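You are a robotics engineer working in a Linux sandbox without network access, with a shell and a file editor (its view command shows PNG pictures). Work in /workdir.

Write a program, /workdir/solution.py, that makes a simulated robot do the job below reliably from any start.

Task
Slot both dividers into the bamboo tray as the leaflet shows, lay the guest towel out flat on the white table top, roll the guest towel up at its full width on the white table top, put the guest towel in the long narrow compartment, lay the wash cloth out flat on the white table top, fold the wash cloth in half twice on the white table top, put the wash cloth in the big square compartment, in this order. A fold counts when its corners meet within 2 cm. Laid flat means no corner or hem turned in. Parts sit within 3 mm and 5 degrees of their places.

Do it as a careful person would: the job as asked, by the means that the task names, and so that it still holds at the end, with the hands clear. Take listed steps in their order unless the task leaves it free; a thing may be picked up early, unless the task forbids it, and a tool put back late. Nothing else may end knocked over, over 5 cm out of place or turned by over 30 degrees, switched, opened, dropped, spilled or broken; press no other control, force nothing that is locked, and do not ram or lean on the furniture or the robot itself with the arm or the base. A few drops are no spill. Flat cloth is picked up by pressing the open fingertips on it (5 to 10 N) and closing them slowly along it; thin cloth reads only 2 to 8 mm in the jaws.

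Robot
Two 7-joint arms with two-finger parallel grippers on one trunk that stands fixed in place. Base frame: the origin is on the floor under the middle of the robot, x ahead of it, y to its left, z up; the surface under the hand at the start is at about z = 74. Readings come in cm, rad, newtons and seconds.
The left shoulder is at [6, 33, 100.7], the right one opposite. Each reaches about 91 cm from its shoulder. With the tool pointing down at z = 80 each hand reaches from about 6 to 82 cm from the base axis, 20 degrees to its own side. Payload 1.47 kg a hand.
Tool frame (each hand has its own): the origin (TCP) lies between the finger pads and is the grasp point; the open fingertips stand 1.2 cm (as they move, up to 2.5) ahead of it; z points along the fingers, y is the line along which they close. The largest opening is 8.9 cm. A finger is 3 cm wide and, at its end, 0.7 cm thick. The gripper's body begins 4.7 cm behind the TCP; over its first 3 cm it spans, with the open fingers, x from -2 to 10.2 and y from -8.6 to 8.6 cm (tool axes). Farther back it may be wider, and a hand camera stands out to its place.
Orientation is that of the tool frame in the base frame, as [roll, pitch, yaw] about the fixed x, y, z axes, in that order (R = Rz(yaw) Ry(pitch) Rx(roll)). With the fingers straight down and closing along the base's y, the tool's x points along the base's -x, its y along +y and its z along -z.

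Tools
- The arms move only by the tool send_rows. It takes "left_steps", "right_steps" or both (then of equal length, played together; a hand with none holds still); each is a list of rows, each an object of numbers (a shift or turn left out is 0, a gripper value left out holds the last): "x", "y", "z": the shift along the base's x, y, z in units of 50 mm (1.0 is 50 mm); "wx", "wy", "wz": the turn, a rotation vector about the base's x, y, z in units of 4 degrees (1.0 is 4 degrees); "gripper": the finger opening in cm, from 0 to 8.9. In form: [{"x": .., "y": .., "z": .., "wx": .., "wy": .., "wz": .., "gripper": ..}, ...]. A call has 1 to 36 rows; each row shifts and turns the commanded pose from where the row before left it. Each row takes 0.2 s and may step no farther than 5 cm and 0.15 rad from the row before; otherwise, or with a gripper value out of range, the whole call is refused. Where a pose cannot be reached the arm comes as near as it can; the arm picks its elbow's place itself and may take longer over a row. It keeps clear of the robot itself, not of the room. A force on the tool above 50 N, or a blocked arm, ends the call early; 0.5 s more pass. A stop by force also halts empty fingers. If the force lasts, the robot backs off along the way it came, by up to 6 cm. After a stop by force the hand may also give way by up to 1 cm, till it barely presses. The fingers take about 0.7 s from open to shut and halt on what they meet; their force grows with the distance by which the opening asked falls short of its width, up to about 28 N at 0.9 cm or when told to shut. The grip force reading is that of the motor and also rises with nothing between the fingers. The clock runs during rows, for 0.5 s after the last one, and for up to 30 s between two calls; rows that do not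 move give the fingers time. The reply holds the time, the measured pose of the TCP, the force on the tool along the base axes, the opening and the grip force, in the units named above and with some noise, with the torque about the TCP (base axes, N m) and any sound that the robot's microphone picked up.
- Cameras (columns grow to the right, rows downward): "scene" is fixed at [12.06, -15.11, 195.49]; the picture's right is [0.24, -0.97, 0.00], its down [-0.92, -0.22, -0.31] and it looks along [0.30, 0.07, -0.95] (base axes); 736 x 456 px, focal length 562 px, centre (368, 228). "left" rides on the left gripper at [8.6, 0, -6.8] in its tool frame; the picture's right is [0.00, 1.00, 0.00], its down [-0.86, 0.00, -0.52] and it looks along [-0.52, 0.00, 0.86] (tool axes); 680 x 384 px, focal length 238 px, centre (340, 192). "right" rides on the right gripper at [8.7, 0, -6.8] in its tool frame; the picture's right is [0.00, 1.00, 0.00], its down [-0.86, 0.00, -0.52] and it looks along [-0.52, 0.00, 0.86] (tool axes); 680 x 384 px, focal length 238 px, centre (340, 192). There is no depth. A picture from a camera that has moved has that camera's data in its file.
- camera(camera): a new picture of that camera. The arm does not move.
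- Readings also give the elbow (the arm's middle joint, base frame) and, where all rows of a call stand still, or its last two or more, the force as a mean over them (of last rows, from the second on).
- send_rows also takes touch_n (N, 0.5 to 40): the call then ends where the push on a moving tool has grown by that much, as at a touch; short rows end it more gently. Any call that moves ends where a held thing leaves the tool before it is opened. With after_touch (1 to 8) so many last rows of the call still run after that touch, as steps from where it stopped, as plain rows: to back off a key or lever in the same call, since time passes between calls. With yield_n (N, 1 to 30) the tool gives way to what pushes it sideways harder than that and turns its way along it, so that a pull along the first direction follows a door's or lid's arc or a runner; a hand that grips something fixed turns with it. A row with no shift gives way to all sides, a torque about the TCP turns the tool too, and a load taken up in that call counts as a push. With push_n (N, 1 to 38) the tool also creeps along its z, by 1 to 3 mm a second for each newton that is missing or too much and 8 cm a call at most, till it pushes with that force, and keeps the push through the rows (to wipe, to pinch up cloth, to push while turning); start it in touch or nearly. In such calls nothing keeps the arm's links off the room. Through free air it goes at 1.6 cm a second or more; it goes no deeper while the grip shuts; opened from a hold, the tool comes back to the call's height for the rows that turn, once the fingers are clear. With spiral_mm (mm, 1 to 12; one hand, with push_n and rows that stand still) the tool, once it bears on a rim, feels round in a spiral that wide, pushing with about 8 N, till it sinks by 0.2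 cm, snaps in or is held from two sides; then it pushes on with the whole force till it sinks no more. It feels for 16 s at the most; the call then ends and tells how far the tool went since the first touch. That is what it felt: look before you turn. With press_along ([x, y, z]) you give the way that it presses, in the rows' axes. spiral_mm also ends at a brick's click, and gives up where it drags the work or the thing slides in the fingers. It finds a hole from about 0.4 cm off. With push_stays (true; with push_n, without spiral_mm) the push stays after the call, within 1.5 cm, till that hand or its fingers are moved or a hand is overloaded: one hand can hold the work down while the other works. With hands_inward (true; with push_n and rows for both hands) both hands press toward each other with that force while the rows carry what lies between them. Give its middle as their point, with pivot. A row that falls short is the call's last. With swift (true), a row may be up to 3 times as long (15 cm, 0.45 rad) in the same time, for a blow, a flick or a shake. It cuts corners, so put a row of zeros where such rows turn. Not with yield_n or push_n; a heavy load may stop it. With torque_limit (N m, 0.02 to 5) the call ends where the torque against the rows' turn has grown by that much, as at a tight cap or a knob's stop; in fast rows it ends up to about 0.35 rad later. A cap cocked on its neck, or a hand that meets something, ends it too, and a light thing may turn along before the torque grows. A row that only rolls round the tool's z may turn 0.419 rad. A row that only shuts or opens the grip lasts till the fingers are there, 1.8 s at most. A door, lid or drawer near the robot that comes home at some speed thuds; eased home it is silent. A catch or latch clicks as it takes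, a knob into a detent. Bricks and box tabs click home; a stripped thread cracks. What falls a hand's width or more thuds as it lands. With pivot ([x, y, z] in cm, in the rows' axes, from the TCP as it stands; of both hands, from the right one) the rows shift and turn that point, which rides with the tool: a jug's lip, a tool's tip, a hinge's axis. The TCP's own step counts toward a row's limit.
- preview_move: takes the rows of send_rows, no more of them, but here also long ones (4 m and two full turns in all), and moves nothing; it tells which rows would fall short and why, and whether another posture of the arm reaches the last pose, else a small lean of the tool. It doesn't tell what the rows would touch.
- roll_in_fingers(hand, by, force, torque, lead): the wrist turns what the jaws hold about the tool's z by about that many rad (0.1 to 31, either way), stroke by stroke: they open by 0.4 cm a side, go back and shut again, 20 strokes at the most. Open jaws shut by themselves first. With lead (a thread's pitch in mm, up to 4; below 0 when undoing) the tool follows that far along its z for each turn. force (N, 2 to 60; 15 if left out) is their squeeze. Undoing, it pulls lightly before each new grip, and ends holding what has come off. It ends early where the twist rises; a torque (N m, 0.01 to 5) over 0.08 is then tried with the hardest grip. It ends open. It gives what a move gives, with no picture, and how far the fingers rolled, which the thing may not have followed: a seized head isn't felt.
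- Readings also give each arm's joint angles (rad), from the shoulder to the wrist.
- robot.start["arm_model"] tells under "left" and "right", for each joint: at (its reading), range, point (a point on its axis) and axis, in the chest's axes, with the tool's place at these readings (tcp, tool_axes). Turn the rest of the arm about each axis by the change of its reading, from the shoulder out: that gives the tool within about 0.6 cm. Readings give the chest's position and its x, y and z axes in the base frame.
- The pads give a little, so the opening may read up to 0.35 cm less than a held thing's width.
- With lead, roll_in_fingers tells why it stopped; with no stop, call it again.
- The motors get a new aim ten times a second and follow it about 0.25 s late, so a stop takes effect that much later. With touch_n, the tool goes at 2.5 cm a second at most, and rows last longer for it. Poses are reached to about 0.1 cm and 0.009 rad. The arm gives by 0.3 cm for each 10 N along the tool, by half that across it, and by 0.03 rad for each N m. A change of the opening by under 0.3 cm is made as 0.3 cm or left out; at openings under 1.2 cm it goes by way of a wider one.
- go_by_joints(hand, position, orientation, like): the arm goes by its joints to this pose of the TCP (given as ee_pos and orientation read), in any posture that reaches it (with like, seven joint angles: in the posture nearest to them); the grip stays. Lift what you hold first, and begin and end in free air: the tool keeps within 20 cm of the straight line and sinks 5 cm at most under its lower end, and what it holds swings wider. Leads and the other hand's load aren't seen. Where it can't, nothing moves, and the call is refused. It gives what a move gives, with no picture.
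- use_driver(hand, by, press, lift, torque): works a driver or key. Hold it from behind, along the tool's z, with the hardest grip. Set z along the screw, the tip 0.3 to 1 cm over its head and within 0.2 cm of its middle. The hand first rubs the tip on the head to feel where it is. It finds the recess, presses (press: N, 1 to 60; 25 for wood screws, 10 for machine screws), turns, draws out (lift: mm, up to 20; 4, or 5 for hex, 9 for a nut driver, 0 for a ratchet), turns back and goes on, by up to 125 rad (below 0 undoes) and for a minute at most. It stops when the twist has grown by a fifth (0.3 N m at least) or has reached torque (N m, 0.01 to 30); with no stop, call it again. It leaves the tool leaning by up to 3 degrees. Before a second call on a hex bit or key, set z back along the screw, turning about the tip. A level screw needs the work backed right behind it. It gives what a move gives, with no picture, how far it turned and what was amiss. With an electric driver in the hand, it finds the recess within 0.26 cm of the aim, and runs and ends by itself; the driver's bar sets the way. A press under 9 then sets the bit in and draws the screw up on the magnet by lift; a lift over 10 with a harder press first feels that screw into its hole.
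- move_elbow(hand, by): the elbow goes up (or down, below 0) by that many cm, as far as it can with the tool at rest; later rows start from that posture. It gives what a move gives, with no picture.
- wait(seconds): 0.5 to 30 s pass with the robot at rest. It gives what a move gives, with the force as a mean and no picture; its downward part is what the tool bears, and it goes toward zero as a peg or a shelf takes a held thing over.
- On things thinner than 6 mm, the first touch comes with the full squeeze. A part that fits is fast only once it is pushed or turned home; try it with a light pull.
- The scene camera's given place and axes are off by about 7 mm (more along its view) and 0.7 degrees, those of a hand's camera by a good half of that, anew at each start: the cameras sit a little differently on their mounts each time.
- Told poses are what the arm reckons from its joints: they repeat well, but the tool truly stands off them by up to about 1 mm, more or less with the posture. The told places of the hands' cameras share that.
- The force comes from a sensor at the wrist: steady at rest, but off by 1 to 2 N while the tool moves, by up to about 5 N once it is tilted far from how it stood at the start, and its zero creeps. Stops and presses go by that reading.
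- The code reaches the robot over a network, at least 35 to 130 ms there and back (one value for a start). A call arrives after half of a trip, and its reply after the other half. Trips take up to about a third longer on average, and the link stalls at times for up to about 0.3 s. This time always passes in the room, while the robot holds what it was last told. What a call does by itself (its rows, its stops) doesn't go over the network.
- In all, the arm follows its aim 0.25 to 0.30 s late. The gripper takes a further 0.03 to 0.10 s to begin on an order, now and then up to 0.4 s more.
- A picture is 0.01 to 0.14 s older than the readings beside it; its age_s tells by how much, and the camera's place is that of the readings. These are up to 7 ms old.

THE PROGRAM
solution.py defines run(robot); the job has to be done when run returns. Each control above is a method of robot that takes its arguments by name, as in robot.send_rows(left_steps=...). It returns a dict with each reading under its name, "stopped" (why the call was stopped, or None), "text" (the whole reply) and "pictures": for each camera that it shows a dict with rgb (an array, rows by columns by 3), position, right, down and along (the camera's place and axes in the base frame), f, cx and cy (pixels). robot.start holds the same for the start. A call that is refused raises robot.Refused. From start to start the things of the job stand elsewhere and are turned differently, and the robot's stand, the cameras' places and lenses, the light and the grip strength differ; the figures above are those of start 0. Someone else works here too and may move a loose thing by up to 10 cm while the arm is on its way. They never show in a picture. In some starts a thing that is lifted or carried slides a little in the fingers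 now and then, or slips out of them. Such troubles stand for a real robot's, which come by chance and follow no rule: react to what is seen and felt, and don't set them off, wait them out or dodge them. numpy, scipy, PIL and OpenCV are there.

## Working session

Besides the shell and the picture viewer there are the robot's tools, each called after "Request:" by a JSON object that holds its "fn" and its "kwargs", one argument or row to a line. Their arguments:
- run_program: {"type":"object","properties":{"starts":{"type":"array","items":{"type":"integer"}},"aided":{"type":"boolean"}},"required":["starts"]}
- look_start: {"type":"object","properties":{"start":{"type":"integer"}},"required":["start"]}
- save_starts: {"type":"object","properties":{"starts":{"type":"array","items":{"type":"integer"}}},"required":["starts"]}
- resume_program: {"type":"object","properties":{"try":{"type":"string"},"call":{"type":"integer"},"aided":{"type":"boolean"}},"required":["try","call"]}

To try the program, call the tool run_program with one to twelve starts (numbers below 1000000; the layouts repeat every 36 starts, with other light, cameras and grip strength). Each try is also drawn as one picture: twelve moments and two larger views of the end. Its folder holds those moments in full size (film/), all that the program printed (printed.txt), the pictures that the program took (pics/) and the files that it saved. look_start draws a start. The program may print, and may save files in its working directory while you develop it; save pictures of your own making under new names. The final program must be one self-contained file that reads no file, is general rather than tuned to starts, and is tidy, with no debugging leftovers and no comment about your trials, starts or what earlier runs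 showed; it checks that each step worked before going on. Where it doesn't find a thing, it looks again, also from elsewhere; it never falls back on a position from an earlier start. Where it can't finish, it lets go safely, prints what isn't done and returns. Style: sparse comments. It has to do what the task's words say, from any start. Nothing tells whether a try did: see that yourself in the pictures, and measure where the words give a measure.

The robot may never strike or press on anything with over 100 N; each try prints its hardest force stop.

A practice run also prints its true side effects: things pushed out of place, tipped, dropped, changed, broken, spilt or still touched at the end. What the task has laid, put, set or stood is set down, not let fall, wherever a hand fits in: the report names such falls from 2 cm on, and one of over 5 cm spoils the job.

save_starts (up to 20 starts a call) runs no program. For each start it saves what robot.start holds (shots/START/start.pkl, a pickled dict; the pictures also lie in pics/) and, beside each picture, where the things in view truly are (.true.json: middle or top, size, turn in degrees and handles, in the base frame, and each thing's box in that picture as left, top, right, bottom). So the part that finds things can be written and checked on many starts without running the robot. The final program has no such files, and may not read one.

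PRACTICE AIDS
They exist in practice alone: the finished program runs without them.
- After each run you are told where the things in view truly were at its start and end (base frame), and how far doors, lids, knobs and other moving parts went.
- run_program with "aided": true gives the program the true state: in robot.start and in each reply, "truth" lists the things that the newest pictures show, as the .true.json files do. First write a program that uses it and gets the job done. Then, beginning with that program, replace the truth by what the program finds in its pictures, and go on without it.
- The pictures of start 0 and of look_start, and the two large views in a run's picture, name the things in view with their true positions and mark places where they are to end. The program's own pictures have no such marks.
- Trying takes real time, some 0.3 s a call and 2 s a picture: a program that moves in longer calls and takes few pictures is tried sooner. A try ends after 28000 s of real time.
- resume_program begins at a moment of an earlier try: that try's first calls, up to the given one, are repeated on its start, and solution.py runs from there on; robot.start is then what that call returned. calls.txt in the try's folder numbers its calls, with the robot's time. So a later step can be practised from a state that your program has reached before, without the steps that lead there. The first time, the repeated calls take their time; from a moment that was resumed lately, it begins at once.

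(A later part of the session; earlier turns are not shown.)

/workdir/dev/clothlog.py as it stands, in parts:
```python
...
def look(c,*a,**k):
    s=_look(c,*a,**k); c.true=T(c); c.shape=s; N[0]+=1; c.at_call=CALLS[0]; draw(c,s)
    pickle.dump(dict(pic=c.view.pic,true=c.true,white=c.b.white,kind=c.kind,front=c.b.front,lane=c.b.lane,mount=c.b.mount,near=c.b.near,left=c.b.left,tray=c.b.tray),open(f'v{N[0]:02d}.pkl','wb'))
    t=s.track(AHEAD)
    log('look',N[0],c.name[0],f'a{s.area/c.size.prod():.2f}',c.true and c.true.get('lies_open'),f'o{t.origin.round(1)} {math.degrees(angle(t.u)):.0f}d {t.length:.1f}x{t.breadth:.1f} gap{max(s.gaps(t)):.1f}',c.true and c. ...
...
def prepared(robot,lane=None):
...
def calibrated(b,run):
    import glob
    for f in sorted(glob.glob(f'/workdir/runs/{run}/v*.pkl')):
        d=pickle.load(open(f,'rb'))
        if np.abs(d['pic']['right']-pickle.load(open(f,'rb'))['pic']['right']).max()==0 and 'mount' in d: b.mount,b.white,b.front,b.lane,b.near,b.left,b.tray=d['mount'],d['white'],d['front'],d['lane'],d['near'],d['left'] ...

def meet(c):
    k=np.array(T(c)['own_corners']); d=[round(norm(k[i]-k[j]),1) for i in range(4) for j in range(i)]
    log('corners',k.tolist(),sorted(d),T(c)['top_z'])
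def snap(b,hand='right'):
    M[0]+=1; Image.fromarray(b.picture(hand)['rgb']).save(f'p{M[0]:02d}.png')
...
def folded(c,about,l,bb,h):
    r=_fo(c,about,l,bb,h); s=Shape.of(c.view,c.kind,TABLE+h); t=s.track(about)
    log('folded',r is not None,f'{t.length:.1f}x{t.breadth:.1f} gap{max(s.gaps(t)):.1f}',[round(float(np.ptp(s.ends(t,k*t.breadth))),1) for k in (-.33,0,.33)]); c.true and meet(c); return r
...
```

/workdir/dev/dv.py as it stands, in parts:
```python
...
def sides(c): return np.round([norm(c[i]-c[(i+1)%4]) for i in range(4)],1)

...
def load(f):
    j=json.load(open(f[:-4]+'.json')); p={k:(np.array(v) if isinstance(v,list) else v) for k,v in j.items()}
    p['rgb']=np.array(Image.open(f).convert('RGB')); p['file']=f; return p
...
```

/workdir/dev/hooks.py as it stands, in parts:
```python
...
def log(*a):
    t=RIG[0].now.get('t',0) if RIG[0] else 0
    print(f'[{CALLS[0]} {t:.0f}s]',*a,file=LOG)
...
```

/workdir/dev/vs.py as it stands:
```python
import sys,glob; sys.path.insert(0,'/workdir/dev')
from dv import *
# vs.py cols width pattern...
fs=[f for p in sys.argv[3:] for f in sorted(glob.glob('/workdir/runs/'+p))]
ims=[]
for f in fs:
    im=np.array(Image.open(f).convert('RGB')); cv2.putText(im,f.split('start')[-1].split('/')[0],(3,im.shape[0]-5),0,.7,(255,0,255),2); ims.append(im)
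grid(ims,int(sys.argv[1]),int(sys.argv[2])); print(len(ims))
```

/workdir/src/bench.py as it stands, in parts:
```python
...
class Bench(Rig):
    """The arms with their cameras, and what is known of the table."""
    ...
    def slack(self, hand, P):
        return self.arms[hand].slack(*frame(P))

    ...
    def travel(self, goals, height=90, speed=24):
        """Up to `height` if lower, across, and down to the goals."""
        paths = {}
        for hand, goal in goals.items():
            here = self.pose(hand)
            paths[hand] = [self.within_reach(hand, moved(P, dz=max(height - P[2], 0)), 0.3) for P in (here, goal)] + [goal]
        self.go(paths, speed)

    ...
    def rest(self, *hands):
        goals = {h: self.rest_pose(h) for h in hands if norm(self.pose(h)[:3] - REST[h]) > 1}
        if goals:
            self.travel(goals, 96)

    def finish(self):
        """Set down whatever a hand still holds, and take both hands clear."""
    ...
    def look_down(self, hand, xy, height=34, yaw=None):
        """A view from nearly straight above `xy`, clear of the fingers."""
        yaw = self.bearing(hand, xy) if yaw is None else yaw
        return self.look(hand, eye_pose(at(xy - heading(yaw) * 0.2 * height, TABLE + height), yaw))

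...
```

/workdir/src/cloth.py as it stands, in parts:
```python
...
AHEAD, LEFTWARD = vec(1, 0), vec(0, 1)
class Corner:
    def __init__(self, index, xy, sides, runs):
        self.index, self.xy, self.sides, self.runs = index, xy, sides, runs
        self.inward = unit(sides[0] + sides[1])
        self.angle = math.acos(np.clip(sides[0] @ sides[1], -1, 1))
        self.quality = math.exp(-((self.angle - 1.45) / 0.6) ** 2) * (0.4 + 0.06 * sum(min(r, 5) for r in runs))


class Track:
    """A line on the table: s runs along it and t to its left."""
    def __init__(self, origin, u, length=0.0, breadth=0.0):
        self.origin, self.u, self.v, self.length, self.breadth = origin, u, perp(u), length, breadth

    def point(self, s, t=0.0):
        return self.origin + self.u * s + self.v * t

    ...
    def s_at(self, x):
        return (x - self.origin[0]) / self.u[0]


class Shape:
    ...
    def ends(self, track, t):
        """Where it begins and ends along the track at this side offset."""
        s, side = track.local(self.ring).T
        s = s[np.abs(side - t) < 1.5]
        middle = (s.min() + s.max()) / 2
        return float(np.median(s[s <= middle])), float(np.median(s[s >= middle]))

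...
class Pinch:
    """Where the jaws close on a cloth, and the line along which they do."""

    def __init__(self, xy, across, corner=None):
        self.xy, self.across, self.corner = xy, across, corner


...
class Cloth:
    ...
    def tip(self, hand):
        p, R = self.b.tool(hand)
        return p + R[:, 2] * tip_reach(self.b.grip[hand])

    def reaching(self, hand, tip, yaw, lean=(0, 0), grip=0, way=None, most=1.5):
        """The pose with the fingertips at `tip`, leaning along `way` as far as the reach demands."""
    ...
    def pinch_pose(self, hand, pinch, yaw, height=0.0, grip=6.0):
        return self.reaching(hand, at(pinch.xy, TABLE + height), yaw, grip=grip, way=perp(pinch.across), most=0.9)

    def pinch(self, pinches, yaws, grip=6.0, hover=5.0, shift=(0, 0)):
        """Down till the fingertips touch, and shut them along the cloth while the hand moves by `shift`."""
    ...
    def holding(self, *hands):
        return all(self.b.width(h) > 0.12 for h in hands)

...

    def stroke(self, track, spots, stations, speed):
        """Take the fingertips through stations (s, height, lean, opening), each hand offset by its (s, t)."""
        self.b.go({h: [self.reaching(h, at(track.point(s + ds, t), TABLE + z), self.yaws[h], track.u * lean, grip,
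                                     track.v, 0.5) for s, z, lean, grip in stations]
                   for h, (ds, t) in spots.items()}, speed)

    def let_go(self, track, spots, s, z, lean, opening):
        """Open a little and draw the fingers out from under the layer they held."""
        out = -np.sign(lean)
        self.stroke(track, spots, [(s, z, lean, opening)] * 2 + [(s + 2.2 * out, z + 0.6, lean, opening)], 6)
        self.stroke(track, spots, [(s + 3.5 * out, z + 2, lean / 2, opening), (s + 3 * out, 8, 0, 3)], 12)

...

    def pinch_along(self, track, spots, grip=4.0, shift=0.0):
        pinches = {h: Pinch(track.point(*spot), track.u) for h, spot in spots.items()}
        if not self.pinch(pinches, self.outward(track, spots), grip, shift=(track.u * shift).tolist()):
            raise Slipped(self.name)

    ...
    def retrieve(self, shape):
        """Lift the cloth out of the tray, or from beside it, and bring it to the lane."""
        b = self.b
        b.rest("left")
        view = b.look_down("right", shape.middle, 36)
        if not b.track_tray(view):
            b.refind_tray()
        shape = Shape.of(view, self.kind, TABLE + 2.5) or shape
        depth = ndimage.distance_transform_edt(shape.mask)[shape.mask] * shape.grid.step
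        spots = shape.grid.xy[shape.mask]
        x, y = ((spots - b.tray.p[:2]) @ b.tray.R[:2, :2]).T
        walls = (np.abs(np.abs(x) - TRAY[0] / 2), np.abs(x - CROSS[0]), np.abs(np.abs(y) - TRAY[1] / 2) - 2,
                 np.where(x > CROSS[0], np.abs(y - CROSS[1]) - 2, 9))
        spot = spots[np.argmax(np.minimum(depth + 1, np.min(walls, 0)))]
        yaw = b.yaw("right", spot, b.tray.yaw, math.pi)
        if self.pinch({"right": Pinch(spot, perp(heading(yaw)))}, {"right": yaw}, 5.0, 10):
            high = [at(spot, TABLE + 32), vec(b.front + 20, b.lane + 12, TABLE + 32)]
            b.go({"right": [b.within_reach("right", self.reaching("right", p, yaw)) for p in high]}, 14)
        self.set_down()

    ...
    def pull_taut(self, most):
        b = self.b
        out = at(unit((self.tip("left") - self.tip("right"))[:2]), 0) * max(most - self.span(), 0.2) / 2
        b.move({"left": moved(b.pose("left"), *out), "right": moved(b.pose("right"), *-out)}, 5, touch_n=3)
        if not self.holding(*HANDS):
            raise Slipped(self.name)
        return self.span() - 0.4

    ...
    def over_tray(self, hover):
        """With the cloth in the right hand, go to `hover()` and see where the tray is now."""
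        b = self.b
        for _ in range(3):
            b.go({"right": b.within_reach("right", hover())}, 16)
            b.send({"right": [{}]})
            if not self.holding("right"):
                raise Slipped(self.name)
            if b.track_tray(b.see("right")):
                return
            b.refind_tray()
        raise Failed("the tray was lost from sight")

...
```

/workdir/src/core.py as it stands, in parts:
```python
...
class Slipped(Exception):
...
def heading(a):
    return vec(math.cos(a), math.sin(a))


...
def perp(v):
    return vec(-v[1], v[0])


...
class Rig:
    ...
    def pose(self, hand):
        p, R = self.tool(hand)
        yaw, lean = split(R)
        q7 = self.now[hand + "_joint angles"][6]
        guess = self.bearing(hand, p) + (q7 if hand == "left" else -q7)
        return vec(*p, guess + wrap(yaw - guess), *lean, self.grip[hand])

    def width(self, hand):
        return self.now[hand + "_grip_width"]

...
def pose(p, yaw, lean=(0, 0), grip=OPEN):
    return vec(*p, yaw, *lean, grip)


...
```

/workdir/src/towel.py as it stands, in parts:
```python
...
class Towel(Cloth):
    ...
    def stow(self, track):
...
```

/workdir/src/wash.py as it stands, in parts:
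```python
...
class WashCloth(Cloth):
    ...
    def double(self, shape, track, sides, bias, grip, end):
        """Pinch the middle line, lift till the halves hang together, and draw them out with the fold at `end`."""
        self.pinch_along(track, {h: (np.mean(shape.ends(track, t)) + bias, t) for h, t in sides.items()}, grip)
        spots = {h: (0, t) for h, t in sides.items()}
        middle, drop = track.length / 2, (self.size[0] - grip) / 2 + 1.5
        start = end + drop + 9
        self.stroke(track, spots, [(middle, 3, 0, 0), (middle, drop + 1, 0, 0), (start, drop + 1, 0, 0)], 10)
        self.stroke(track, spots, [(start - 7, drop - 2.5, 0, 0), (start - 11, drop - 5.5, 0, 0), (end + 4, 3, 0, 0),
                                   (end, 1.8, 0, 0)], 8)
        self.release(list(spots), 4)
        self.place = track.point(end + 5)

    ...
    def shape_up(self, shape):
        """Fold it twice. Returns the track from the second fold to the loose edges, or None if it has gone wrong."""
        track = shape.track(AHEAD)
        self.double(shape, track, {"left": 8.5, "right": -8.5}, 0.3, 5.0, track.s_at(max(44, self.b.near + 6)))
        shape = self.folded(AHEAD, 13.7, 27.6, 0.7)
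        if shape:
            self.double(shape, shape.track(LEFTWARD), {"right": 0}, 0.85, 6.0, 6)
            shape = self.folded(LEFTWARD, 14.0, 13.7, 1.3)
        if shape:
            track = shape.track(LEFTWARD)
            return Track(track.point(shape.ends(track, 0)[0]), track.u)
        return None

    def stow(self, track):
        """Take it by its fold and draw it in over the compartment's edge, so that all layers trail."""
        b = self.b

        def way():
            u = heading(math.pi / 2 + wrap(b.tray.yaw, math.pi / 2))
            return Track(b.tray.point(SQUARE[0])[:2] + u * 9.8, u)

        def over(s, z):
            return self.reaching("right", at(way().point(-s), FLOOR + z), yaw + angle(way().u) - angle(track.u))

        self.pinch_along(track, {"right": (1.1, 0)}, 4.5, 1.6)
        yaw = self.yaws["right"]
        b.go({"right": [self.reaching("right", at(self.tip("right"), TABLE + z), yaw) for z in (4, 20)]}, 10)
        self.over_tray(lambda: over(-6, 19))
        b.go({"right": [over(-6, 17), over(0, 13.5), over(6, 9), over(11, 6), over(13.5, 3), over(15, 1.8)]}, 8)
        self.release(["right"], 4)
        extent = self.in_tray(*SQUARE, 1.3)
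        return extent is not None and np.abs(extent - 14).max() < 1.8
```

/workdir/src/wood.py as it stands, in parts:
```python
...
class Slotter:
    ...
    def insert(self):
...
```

```bash
cd /workdir; cat runs/046_start0/log.txt | cut -c1-220; python3 dev/vs.py 4 480 '046_start0/p*.png'
```

```text
[4 818s] look 1 w a0.98 0.98 o[34.5 17.3] 3d 27.4x27.6 gap0.9 74.9
[8 839s] pinch [('l', 0.44, 0.01), ('r', 0.88, 0.0)]
[9 840s] (np.float64(13.675288681611168), 1, 0, 0) [(0.44, 28.1, array([ 0.2,  0.4, -0.3])), (0.44, 22.1, array([-0.9,  0.1,  0. ]))]
[11 840s] corners [[37.1, 4.3, 74.3], [35.8, 31.4, 74.6], [59.0, 32.9, 74.3], [60.6, 5.4, 74.3]] [23.3, 23.5, 27.1, 27.5, 35.9, 36.0] 76.5
[12 842s] (np.float64(13.675288681611168), 3, 0, 0) [(0.44, 28.2, array([ 0.2,  0.1, -0.6])), (0.44, 22.4, array([-0.8,  0.2, -0.7]))]
[14 842s] corners [[37.5, 4.2, 74.3], [36.2, 31.4, 74.6], [58.6, 32.9, 74.3], [60.3, 5.5, 74.3]] [22.5, 22.8, 27.2, 27.5, 35.4, 35.6] 78.6
[15 844s] (np.float64(13.675288681611168), 6, 0, 0) [(0.44, 27.7, array([-0.2,  0.3, -0.8])), (0.44, 23.3, array([-0.6,  0.2, -0.8]))]
[17 844s] corners [[39.4, 4.6, 74.3], [38.6, 31.6, 74.5], [56.3, 32.8, 74.3], [57.9, 5.3, 74.3]] [17.7, 18.5, 27.0, 27.5, 32.6, 32.9] 81.6
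[18 846s] (np.float64(13.675288681611168), np.float64(13.8), 0, 0) [(0.44, 28.2, array([ 0. ,  0.3, -0.7])), (0.44, 22.9, array([-0.6,  0.1, -1. ]))]
[20 846s] corners [[48.0, 4.9, 75.5], [47.5, 32.0, 75.7], [48.6, 32.3, 75.7], [48.8, 4.9, 75.7]] [0.8, 1.1, 27.1, 27.1, 27.4, 27.4] 89.3
[21 850s] (np.float64(31.297774134732087), np.float64(13.8), 0, 0) [(0.44, 28.5, array([ 0.1, -0.9, -0.5])), (0.44, 23.0, array([-1. ,  1.1, -0.7]))]
[23 850s] corners [[63.5, 8.5, 75.2], [65.0, 32.4, 75.6], [65.9, 32.6, 75.5], [64.3, 8.8, 75.3]] [0.9, 0.9, 23.6, 23.9, 24.0, 24.2] 89.9
[24 852s] (np.float64(24.297774134732087), np.float64(10.3), 0, 0) [(0.44, 28.1, array([ 0. ,  0.1, -0.5])), (0.44, 22.4, array([-0.8,  0. , -0.6]))]
[26 852s] corners [[62.3, 5.2, 74.3], [62.1, 32.7, 74.3], [63.3, 32.9, 74.4], [64.2, 5.3, 74.3]] [1.2, 1.9, 27.5, 27.5, 27.6, 27.7] 85.8
12
```

View /workdir/dev/a.png

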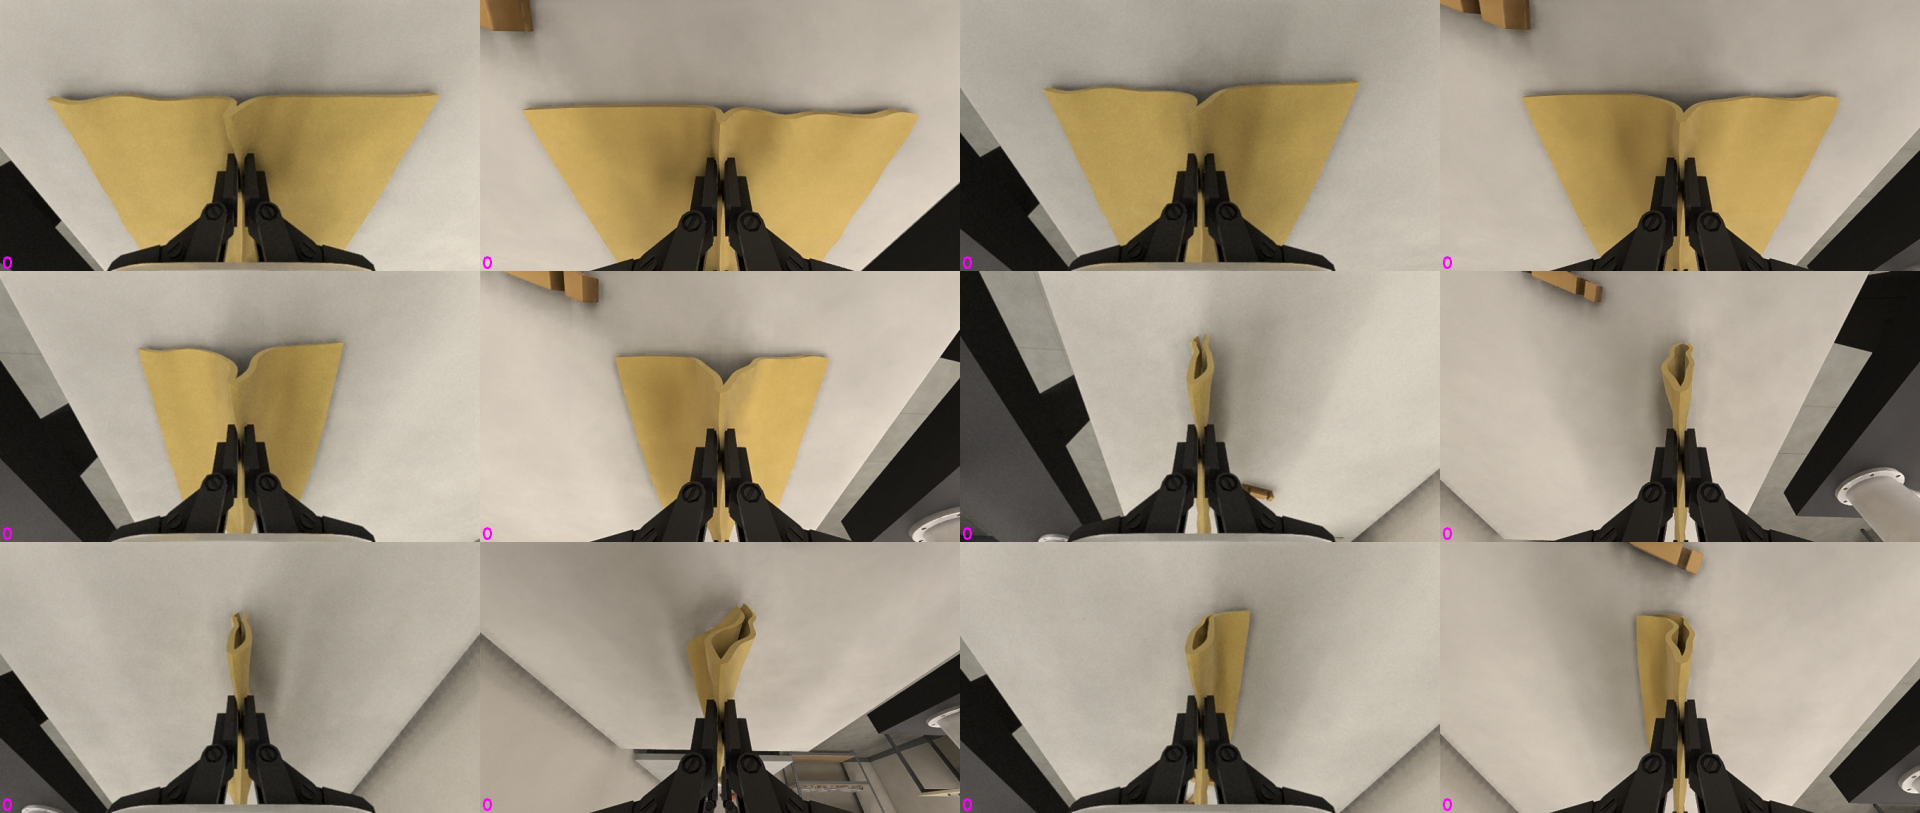

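```bash
cd /workdir; for r in 042 045 046; do echo $r; sed -n '378,390p' runs/${r}_start0/calls.txt | tr '\n' ';'; echo; done; ls runs/045_start0/pics | wc -l; cat runs/045_start0/printed.txt | head; python3 - <<'EOF'
import sys; sys.path.insert(0,'/workdir/src')
from wash import *
import pickle
class R: start=pickle.load(open('/workdir/shots/0/start.pkl','rb'))
b=Bench(R); c=WashCloth(b)
for h,yaw in (('right',-1.57),('left',1.57)):
  for y in (-5,0,9,26,35):
    print(h,y,[ (x,round(b.slack(h,pose(vec(x,y,90.3),yaw,grip=0)),1)) for x in (50,55,60,65,70)])
EOF
```

```text
042
378 817.0 s send_rows;379 817.8 s send_rows;380 817.9 s camera;381 824.7 s send_rows;382 827.6 s send_rows;383 830.4 s send_rows;384 838.7 s send_rows;385 843.3 s send_rows;386 843.4 s camera;387 847.7 s send_rows;388 849.3 s send_rows;389 851.3 s send_rows;390 857.3 s send_rows;
045
378 817.0 s send_rows;379 817.8 s send_rows;380 817.9 s camera;381 824.7 s send_rows;382 827.5 s send_rows;383 830.3 s send_rows;384 834.0 s send_rows;385 838.2 s send_rows;386 842.4 s send_rows;387 844.7 s send_rows;388 850.7 s send_rows;389 851.9 s send_rows;390 852.8 s send_rows;
046
378 817.0 s send_rows;379 817.8 s send_rows;380 817.9 s camera;381 824.7 s send_rows;382 827.5 s send_rows;383 830.3 s send_rows;384 839.1 s send_rows;385 840.5 s send_rows;386 840.6 s camera;387 840.9 s camera;388 842.1 s send_rows;389 842.2 s camera;390 842.5 s camera;
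10
right -5 [(50, 18.1), (55, 14.0), (60, 9.8), (65, 5.4), (70, 1.0)]
right 0 [(50, 15.4), (55, 11.5), (60, 7.4), (65, 3.2), (70, -1.1)]
right 9 [(50, 9.8), (55, 6.2), (60, 2.4), (65, -1.5), (70, -5.5)]
right 26 [(50, -2.7), (55, -5.7), (60, -8.9), (65, -12.3), (70, -15.8)]
right 35 [(50, -9.9), (55, -12.7), (60, -15.6), (65, -18.8), (70, -22.1)]
left -5 [(50, 12.4), (55, 8.6), (60, 4.7), (65, 0.7), (70, -3.5)]
left 0 [(50, 15.4), (55, 11.5), (60, 7.4), (65, 3.2), (70, -1.1)]
left 9 [(50, 20.0), (55, 15.8), (60, 11.4), (65, 7.0), (70, 2.5)]
left 26 [(50, 25.3), (55, 20.6), (60, 15.9), (65, 11.1), (70, 6.3)]
left 35 [(50, 25.7), (55, 21.0), (60, 16.3), (65, 11.5), (70, 6.7)]
```

```bash
cd /workdir; python3 - <<'EOF'
import re
p='src/cloth.py'; s=open(p).read()
s=s.replace('''    def stroke(self, track, spots, stations, speed):
        """Take the fingertips through stations (s, height, lean, opening), each hand offset by its (s, t)."""
        self.b.go({h: [self.reaching(h, at(track.point(s + ds, t), TABLE + z), self.yaws[h], track.u * lean, grip,
                                     track.v, 0.5) for s, z, lean, grip in stations]
                   for h, (ds, t) in spots.items()}, speed)
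''','''    def stroke(self, track, spots, stations, speed, way=None):
        """Take the fingertips through stations (s, height, lean, opening), each hand offset by its (s, t)."""
        self.b.go({h: [self.reaching(h, at(track.point(s + ds, t), TABLE + z), self.yaws[h], track.u * lean, grip,
                                     track.v if way is None else way, 0.5) for s, z, lean, grip in stations]
                   for h, (ds, t) in spots.items()}, speed)

    def check_hold(self, *hands):
        if not self.holding(*hands):
            raise Slipped(self.name)
''')
s=s.replace('''        if not self.holding(*HANDS):
            raise Slipped(self.name)
''','''        self.check_hold(*HANDS)
''').replace('''            if not self.holding("right"):
                raise Slipped(self.name)
''','''            self.check_hold("right")
''')
open(p,'w').write(s)
p='src/towel.py'; s=open(p).read()
s=s.replace('''        if not self.holding(*HANDS):
            raise Slipped(self.name)
''','''        self.check_hold(*HANDS)
''')
open(p,'w').write(s)
p='src/wash.py'; s=open(p).read()
s=s.replace('''        start = end + drop + 9
        self.stroke(track, spots, [(middle, 3, 0, 0), (middle, drop + 1, 0, 0), (start, drop + 1, 0, 0)], 10)
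        self.stroke(track, spots, [(start - 7, drop - 2.5, 0, 0), (start - 11, drop - 5.5, 0, 0), (end + 4, 3, 0, 0),
                                   (end, 1.8, 0, 0)], 8)
''','''        start = end + drop + 9
        for stations, speed in (([(middle, 3)], 6), ([(middle, drop + 1), (start, drop + 1)], 10),
                                ([(start - 7, drop - 2.5), (start - 11, drop - 5.5), (end + 4, 3), (end, 1.8)], 8)):
            self.check_hold(*spots)
            self.stroke(track, spots, [(s, z, 0, 0) for s, z in stations], speed, track.u)
''')
s=s.replace('track.s_at(max(44, self.b.near + 6))','track.s_at(max(41, self.b.near + 4))').replace('{"right": 0}, 0.85','{"left": 0}, 0.85')
s=s.replace('''            self.double(shape, shape.track(LEFTWARD)''','''            self.b.rest("right")
            self.double(shape, shape.track(LEFTWARD)''')
s=s.replace('''        self.pinch_along(track, {"right": (1.1, 0)}, 4.5, 1.6)
''','''        b.rest("left")
        self.pinch_along(track, {"right": (1.1, 0)}, 4.5, 1.6)
''')
open(p,'w').write(s)
EOF
cat >> dev/clothlog.py <<'EOF'
_ch=Cloth.check_hold
def check_hold(c,*h):
    if not c.holding(*h): log('LOST',c.name,h,c.widths)
    _ch(c,*h)
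Cloth.check_hold=check_hold
EOF
cat > solution.py <<'EOF'
import sys; sys.path[:0]=['/workdir/dev']
from clothlog import *
def run(robot):
    b=prepared(robot,4.6); calibrated(b,'033_start0')
    c=WashCloth(b); c.place=vec(49,18)
    shape=c.folded(AHEAD,13.7,27.6,.7) or c.shape
    b.rest('right')
    c.double(shape, shape.track(LEFTWARD), {"left": 0}, 0.85, 6.0, 6)
    shape=c.folded(LEFTWARD,14,13.7,1.3) or c.shape
    track = shape.track(LEFTWARD)
    b.rest('right'); b.look_down('left',track.point(track.length,-track.breadth/2),18); snap(b,'left')
    t=Track(track.point(shape.ends(track, 0)[0]), track.u)
    _o=c.over_tray
    def o(h): snap(b); meet(c); _o(h); snap(b)
    c.over_tray=o
    c.stow(t); b.finish()
EOF
```

```text
(no output)
```

Request:
{"fn": "resume_program", "kwargs": {
  "try": "042_start0",
  "call": 395,
  "aided": true
}}

```text
start 0: the program crashed; ended at 939 s after 29 calls; force stops 0; side effects: none; picture: runs/047_start0/film.png
truly, at the start (base frame, cm): bamboo tray middle [51.0, -46.8, 76.2], turned 173.0 degrees; long divider middle [62.0, -7.1, 76.9], turned -108.0 degrees; short divider middle [57.7, -5.6, 76.9], turned -108.0 degrees; guest towel middle [42.9, 31.3, 76.1], its own corners [[31.7, 27.8, 74.5], [45.3, 20.8, 76.9], [54.7, 21.0, 74.8], [34.2, 34.5, 78.6]], 29% lying open; white table top top [64.0, -5.0, 74.0], turned -90.0 degrees; long narrow compartment top [61.0, -47.9, 74.6], turned 173.0 degrees; wash cloth middle [69.7, 21.9, 76.0], its own corners [[74.3, 9.0, 74.3], [72.3, 23.0, 74.3], [72.8, 32.5, 74.3], [59.4, 19.0, 74.8]], 32% lying open; big square compartment top [46.8, -39.7, 74.6], turned 173.0 degrees; divider rack middle [59.8, -7.1, 74.9], turned -108.0 degrees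; leaflet middle [84.8, -44.9, 87.3], turned -91.0 degrees
truly, at the end (base frame, cm): bamboo tray middle [51.1, -46.6, 76.2], turned 174.0 degrees; long divider middle [55.8, -47.1, 77.1], turned -96.0 degrees; short divider middle [45.8, -49.8, 77.1], turned 173.0 degrees; guest towel middle [61.2, -48.1, 76.8], its own corners [[60.2, -34.4, 77.3], [55.4, -59.4, 78.4], [59.1, -61.7, 75.8], [63.9, -36.2, 76.0]], 18% lying open; white table top top [64.0, -5.0, 74.0], turned -90.0 degrees; wash cloth middle [50.4, 16.7, 75.6], its own corners [[56.1, 16.2, 74.3], [56.4, 22.6, 74.8], [57.7, 22.6, 76.0], [57.0, 17.1, 74.5]], 24% lying open; big square compartment top [46.9, -39.5, 74.6], turned 174.0 degrees; divider rack middle [59.8, -7.1, 74.9], turned -108.0 degrees; leaflet middle [84.8, -44.9, 87.3], turned -91.0 degrees
Traceback (most recent call last):
  File "solution.py", line 16, in run
    c.stow(t); b.finish()
    ~~~~~~^^^
  File "/workdir/dev/hooks.py", line 37, in g
    r=f(*a,**k); log(name,'->',fmt(r),after(*a,**k) if after else ''); return r
  File "/workdir/src/wash.py", line 63, in stow
    self.over_tray(lambda: over(-6, 19))
    ~~~~~~~~~~~~~~^^^^^^^^^^^^^^^^^^^^^^
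  File "solution.py", line 14, in o
    def o(h): snap(b); meet(c); _o(h); snap(b)
                                ~~^^^
  File "/workdir/src/cloth.py", line 461, in over_tray
    self.check_hold("right")
    ~~~~~~~~~~~~~~~^^^^^^^^^
  File "/workdir/dev/clothlog.py", line 90, in check_hold
    _ch(c,*h)
    ~~~^^^^^^
  File "/workdir/src/cloth.py", line 210, in check_hold
    raise Slipped(self.name)
core.Slipped: wash cloth
```

```bash
cd /workdir; cat runs/047_start0/log.txt | cut -c1-220; tail -n 31 runs/047_start0/calls.txt | tr '\n' ';'; python3 dev/vs.py 4 480 '047_start0/v*.png' '047_start0/p*.png'
```

```text
[4 868s] look 1 w a0.52 0.52 o[42.9 17.9] 4d 14.0x28.0 gap0.6 75.9
[4 868s] folded True 14.0x27.8 gap0.7 [13.7, 13.7, 13.8]
[4 868s] corners [[56.5, 5.2, 74.3], [54.9, 32.4, 74.3], [55.7, 32.9, 74.8], [57.5, 5.3, 74.5]] [1.0, 1.1, 27.2, 27.2, 27.7, 27.7] 75.9
[8 884s] pinch [('l', 1.28, 0.01)]
[12 900s] double -> None [4.0, 8.88]
[16 908s] look 2 w a0.25 0.25 o[43.2 16. ] -2d 14.9x13.3 gap1.5 78.8
[16 908s] folded True 13.0x14.6 gap1.5 [13.0, 12.5, 12.5]
[16 908s] corners [[56.2, 15.5, 74.3], [56.0, 22.0, 74.6], [57.5, 22.1, 75.8], [57.0, 16.4, 74.5]] [1.2, 1.9, 5.7, 5.9, 6.5, 6.9] 78.8
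[25 932s] pinch [('r', 0.72, 0.01)]
[27 935s] corners [[56.1, 16.2, 74.3], [56.4, 22.6, 74.8], [57.7, 22.6, 76.0], [57.0, 17.1, 74.5]] [1.3, 1.8, 5.5, 5.7, 6.4, 6.8] 78.3
[29 939s] LOST wash cloth ('right',) [0.0]
394 864.1 s send_rows;395 864.2 s camera;396 865.5 s send_rows;397 866.7 s send_rows;398 867.5 s send_rows;399 867.6 s camera;400 872.8 s send_rows;401 877.1 s send_rows;402 879.8 s send_rows;403 883.6 s send_rows;404 886.2 s send_rows;405 889.4 s send_rows;406 893.4 s send_rows;407 900.3 s send_rows;408 906.1 s send_rows;409 907.4 s send_rows;410 908.2 s send_rows;411 908.3 s camera;412 913.3 s send_rows;413 917.2 s send_rows;414 918.1 s send_rows;415 918.1 s camera;416 918.3 s camera;417 922.4 s send_rows;418 927.2 s send_rows;419 929.7 s send_rows;420 932.1 s send_rows;421 934.8 s send_rows;422 934.9 s camera;423 938.1 s send_rows;424 938.9 s send_rows;4
```

View /workdir/dev/a.png

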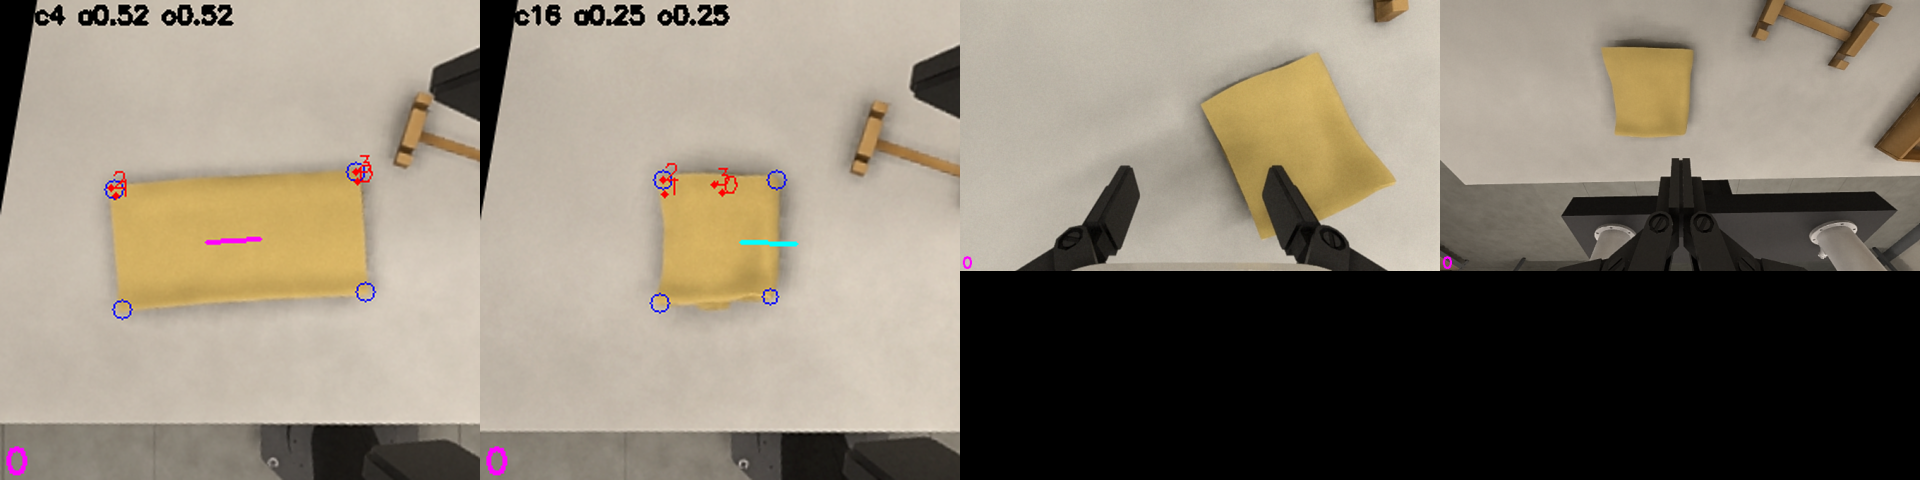

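```bash
cd /workdir; cat > dev/x_fold.py <<'EOF'
from clothlog import *
def side_view(c,xy,yaw,hand='left',tag=''):
    b=c.b; u=heading(yaw)
    b.travel({hand:pose(at(xy+u*5,85),yaw,-u*.3)},90); b.go({hand:pose(at(xy+u*4.7,81),yaw,-u*.45)}); snap(b,hand)
    b.go({hand:pose(at(xy+u*5,88),yaw,-u*.3)})
def fold(c,shape,track,sides,short=3.0,z=1.5,grip=4.0,inset=1.0,lean=.6,op=1.5,snaps=True):
    b=c.b
    ends={h:shape.ends(track,t) for h,t in sides.items()}
    c.pinch_along(track,{h:(ends[h][0]+inset,t) for h,t in sides.items()},grip)
    a=np.mean([e[0] for e in ends.values()])+inset; e=np.mean([e[1] for e in ends.values()])-short
    spots={h:(0,t) for h,t in sides.items()}
    st=[(a+(e-a)*f,zz,-lean*l,0) for f,zz,l in ((0.04,2.5,0),(0.2,6,0.1),(.45,8.5,.4),(.7,7.5,.8),(.9,4.5,1),(1,z,1))]
    c.stroke(track,spots,st[:3],8); log('mid',[b.width(h) for h in sides])
    if snaps: [snap(b,h) for h in sides]
    meet(c)
    c.stroke(track,spots,st[3:],8); log('end',[b.width(h) for h in sides],[c.tip(h) for h in sides])
    if snaps: [snap(b,h) for h in sides]
    meet(c)
    c.let_go(track,spots,e,z,-lean,op)
    c.place=track.point(track.length*.75)
EOF
cat > solution.py <<'EOF'
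import sys; sys.path[:0]=['/workdir/dev']
from x_fold import *
def run(robot):
    b=prepared(robot,4.6); calibrated(b,'033_start0')
    c=WashCloth(b); c.place=vec(49,18)
    shape=c.look(); meet(c)
    fold(c,shape,shape.track(-AHEAD),{'left':-10.5,'right':10.5})
    shape=c.folded(AHEAD,13.7,27.6,.7) or c.shape
    b.rest('right')
    fold(c,shape,shape.track(-LEFTWARD),{'left':0},z=2.0,op=2.0)
    shape=c.folded(LEFTWARD,14,13.7,1.3) or c.shape
EOF
```

```text
(no output)
```

Request:
{"fn": "resume_program", "kwargs": {
  "try": "041_start0",
  "call": 376,
  "aided": true
}}

```text
start 0: the program crashed; ended at 839 s after 8 calls; force stops 0; side effects: wash cloth is still touched; picture: runs/048_start0/film.png
truly, at the start (base frame, cm): bamboo tray middle [51.0, -46.8, 76.2], turned 173.0 degrees; long divider middle [62.0, -7.1, 76.9], turned -108.0 degrees; short divider middle [57.7, -5.6, 76.9], turned -108.0 degrees; guest towel middle [42.9, 31.3, 76.1], its own corners [[31.7, 27.8, 74.5], [45.3, 20.8, 76.9], [54.7, 21.0, 74.8], [34.2, 34.5, 78.6]], 29% lying open; white table top top [64.0, -5.0, 74.0], turned -90.0 degrees; long narrow compartment top [61.0, -47.9, 74.6], turned 173.0 degrees; wash cloth middle [69.7, 21.9, 76.0], its own corners [[74.3, 9.0, 74.3], [72.3, 23.0, 74.3], [72.8, 32.5, 74.3], [59.4, 19.0, 74.8]], 32% lying open; big square compartment top [46.8, -39.7, 74.6], turned 173.0 degrees; divider rack middle [59.8, -7.1, 74.9], turned -108.0 degrees; leaflet middle [84.8, -44.9, 87.3], turned -91.0 degrees
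truly, at the end (base frame, cm): bamboo tray middle [51.1, -46.6, 76.2], turned 174.0 degrees; long divider middle [55.8, -47.1, 77.1], turned -96.0 degrees; short divider middle [45.8, -49.8, 77.1], turned 173.0 degrees; guest towel middle [61.2, -48.1, 76.8], its own corners [[60.2, -34.4, 77.3], [55.4, -59.4, 78.4], [59.1, -61.7, 75.8], [63.9, -36.2, 76.0]], 18% lying open; white table top top [64.0, -5.0, 74.0], turned -90.0 degrees; long narrow compartment top [61.1, -47.7, 74.6], turned 174.0 degrees; wash cloth middle [49.3, 18.4, 74.3], its own corners [[36.6, 3.9, 74.3], [35.0, 31.5, 74.6], [59.4, 32.4, 74.3], [62.0, 5.7, 74.3]], 95% lying open; big square compartment top [46.9, -39.5, 74.6], turned 174.0 degrees; divider rack middle [59.8, -7.1, 74.9], turned -108.0 degrees
Traceback (most recent call last):
  File "solution.py", line 7, in run
    fold(c,shape,shape.track(-AHEAD),{'left':-10.5,'right':10.5})
    ~~~~^^^^^^^^^^^^^^^^^^^^^^^^^^^^^^^^^^^^^^^^^^^^^^^^^^^^^^^^^
  File "/workdir/dev/x_fold.py", line 9, in fold
    c.pinch_along(track,{h:(ends[h][0]+inset,t) for h,t in sides.items()},grip)
    ~~~~~~~~~~~~~^^^^^^^^^^^^^^^^^^^^^^^^^^^^^^^^^^^^^^^^^^^^^^^^^^^^^^^^^^^^^^
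  File "/workdir/src/cloth.py", line 226, in pinch_along
    raise Slipped(self.name)
core.Slipped: wash cloth
```

```bash
cd /workdir; cat runs/048_start0/log.txt | cut -c1-220; python3 dev/vs.py 3 600 '048_start0/p*.png' '048_start0/v*.png'
```

```text
[4 818s] look 1 w a0.98 0.98 o[34.5 17.3] 3d 27.3x27.6 gap0.9 74.9
[4 818s] corners [[35.1, 4.6, 74.3], [33.8, 31.2, 74.6], [60.6, 33.0, 74.3], [62.2, 5.3, 74.3]] [26.6, 26.9, 27.1, 27.7, 38.2, 38.4] 74.9
[8 839s] pinch [('l', 0.8, 0.01), ('r', 0.0, 0.01)]
1
```

View /workdir/dev/a.png

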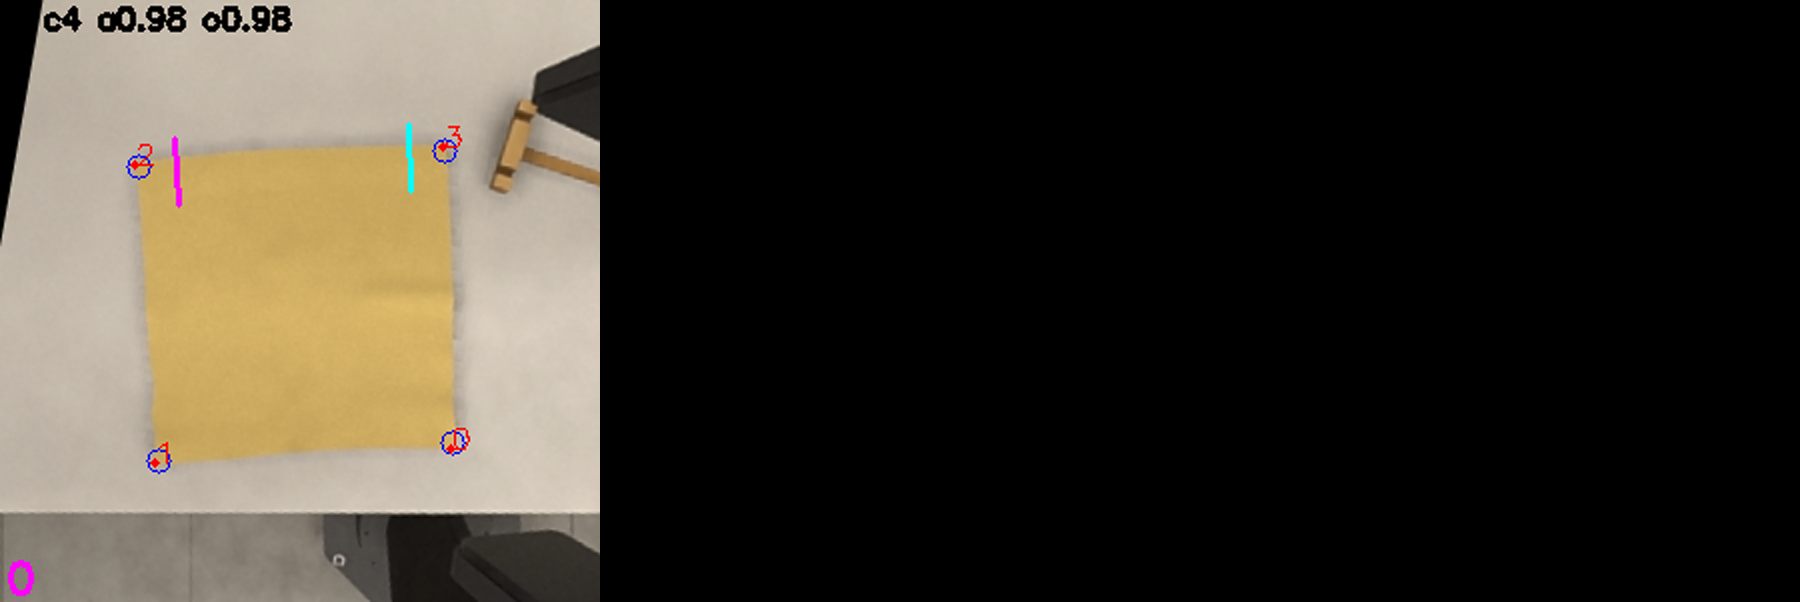

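```bash
cd /workdir; cat runs/*/log.txt | grep -a ' pinch ' | python3 -c "
import sys,re,collections
C=collections.Counter()
for l in sys.stdin:
    for m in re.finditer(r\"\('([^']*)', ([\d.]+)(?:, ([\d.]+))?\)\",l):
        k='corner' if m[1] not in 'lr' else m[1]
        C[k,round(float(m[2])/.22)]+=1
print(sorted(C.items()))"; grep -a ' pinch ' runs/03[4-9]*/log.txt runs/04*/log.txt | cut -c1-110 | tail -40; ls runs/048_start0/film
```

```text
[(('corner', 0), 2), (('corner', 1), 8), (('corner', 2), 20), (('corner', 3), 85), (('corner', 4), 45), (('corner', 5), 16), (('corner', 6), 2), (('corner', 7), 4), (('l', 2), 7), (('l', 3), 8), (('l', 4), 6), (('l', 5), 1), (('l', 6), 5), (('l', 7), 8), (('l', 8), 1), (('r', 0), 1), (('r', 1), 1), (('r', 2), 6), (('r', 3), 8), (('r', 4), 4), (('r', 5), 2)]
runs/035_start598/log.txt:[122 278s] pinch [('-', 0.84, 0.0), ('3@3.8', 0.61, 0.01)]
runs/035_start598/log.txt:[140 320s] pinch [('0@0.5', 0.81, 0.01), ('2@0.3', 0.41, 0.01)]
runs/035_start598/log.txt:[158 362s] pinch [('3@0.5', 0.67, 0.01), ('2@0.2', 0.41, 0.06)]
runs/035_start598/log.txt:[172 406s] pinch [('3@0.1', 0.67, 0.01), ('2@0.4', 0.64, 0.01)]
runs/035_start598/log.txt:[186 452s] pinch [('3@0.1', 0.72, 0.01), ('2@0.4', 0.75, 0.0)]
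runs/035_start598/log.txt:[200 497s] pinch [('l', 0.72, 0.01), ('r', 0.67, 0.01)]
runs/035_start634/log.txt:[34 58s] pinch [('l', 1.84, 0.01)]
runs/035_start634/log.txt:[53 102s] pinch [('-', 0.76, 0.01), ('2@0.5', 0.43, 0.01)]
runs/035_start634/log.txt:[67 146s] pinch [('3@4.0', 0.84, 0.0), ('2@0.3', 0.68, 0.0)]
runs/035_start634/log.txt:[81 192s] pinch [('-', 1.08, 0.01), ('2@0.6', 0.84, 0.0)]
runs/035_start634/log.txt:[95 240s] pinch [('l', 0.76, 0.0), ('r', 0.68, 0.01)]
runs/035_start670/log.txt:[34 58s] pinch [('l', 1.61, 0.01)]
runs/035_start670/log.txt:[51 99s] pinch [('-', 0.73, 0.01), ('2@0.4', 0.39, 0.0)]
runs/035_start670/log.txt:[65 140s] pinch [('-', 0.68, 0.01), ('2@0.2', 0.75, 0.01)]
runs/035_start670/log.txt:[79 184s] pinch [('-', 0.88, 0.01), ('2@0.4', 0.6, 0.01)]
runs/035_start670/log.txt:[93 223s] pinch [('0@0.2', 0.73, 0.01), ('1@0.6', 0.68, 0.01)]
runs/035_start670/log.txt:[107 266s] pinch [('l', 0.68, 0.01), ('r', 0.68, 0.0)]
runs/035_start706/log.txt:[34 59s] pinch [('l', 1.27, 0.01)]
runs/035_start706/log.txt:[53 102s] pinch [('-', 0.76, 0.0), ('2@0.4', 0.32, 0.01)]
runs/035_start706/log.txt:[67 143s] pinch [('-', 0.81, 0.01), ('2@0.4', 0.49, 0.0)]
runs/035_start706/log.txt:[81 190s] pinch [('-', 0.89, 0.01), ('2@0.4', 0.68, 0.01)]
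runs/035_start706/log.txt:[95 229s] pinch [('0@0.2', 0.81, 0.01), ('1@0.4', 0.68, 0.01)]
runs/035_start706/log.txt:[109 272s] pinch [('l', 0.68, 0.0), ('r', 0.68, 0.01)]
runs/038_start0/log.txt:[8 393s] pinch [('l', 0.44, 0.0), ('r', 0.84, 0.01)]
runs/039_start0/log.txt:[10 569s] pinch [('l', 0.48, 0.01), ('r', 0.44, 0.0)]
runs/040_start0/log.txt:[7 668s] pinch [('l', 0.96, 0.01)]
runs/040_start0/log.txt:[17 695s] pinch [('0@0.4', 0.0, 0.04), ('3@0.2', 0.0, 0.05)]
runs/041_start0/log.txt:[8 702s] pinch [('2@0.5', 0.48, 0.01), ('3@0.2', 0.48, 0.01)]
runs/041_start0/log.txt:[24 745s] pinch [('1@3.2', 0.8, 0.01), ('0@3.3', 0.8, 0.01)]
runs/041_start0/log.txt:[40 790s] pinch [('-', 0.68, 0.01), ('-', 0.68, 0.0)]
runs/042_start0/log.txt:[8 839s] pinch [('l', 0.72, 0.0), ('r', 0.48, 0.01)]
runs/042_start0/log.txt:[28 895s] pinch [('r', 1.0, 0.01)]
runs/043_start0/log.txt:[8 886s] pinch [('r', 0.96, 0.01)]
runs/044_start0/log.txt:[8 886s] pinch [('r', 1.04, 0.01)]
runs/045_start0/log.txt:[8 834s] pinch [('l', 0.48, 0.0), ('r', 0.48, 0.0)]
runs/045_start0/log.txt:[18 862s] pinch [('r', 0.44, 0.0)]
runs/046_start0/log.txt:[8 839s] pinch [('l', 0.44, 0.01), ('r', 0.88, 0.0)]
runs/047_start0/log.txt:[8 884s] pinch [('l', 1.28, 0.01)]
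runs/047_start0/log.txt:[25 932s] pinch [('r', 0.72, 0.01)]
runs/048_start0/log.txt:[8 839s] pinch [('l', 0.8, 0.01), ('r', 0.0, 0.01)]
00_814s.png
01_814s.png
02_814s.png
03_814s.png
04_814s.png
05_814s.png
06_839s.png
07_839s.png
08_839s.png
09_839s.png
10_839s.png
11_839s.png
```

```bash
cd /workdir; python3 - <<'EOF'
p='src/cloth.py'; s=open(p).read()
s=s.replace('''    def __init__(self, xy, across, corner=None):
        self.xy, self.across, self.corner = xy, across, corner
''','''    def __init__(self, xy, across, corner=None, tilt=0.0):
        self.xy, self.across, self.corner, self.lean = xy, across, corner, across * tilt
''')
s=s.replace('''at(pinch.xy, TABLE + height), yaw, grip=grip, way=perp(pinch.across), most=0.9)''','''at(pinch.xy, TABLE + height), yaw, pinch.lean, grip, perp(pinch.across), 0.9)''')
s=s.replace('''    def pinch_along(self, track, spots, grip=4.0, shift=0.0):
        pinches = {h: Pinch(track.point(*spot), track.u) for h, spot in spots.items()}''','''    def pinch_along(self, track, spots, grip=4.0, shift=0.0, tilt=0.0):
        pinches = {h: Pinch(track.point(*spot), track.u, tilt=tilt) for h, spot in spots.items()}''')
open(p,'w').write(s)
p='dev/x_fold.py'; s=open(p).read()
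s=s.replace("short=3.0,z=1.5,grip=4.0,inset=1.0","short=3.5,z=1.5,grip=5.0,inset=1.0")
s=s.replace("for h,t in sides.items()},grip)","for h,t in sides.items()},grip,grip/2,.1)").replace("ends.values()])+inset;","ends.values()])+inset+grip/2;")
open(p,'w').write(s)
EOF
```

```text
(no output)
```

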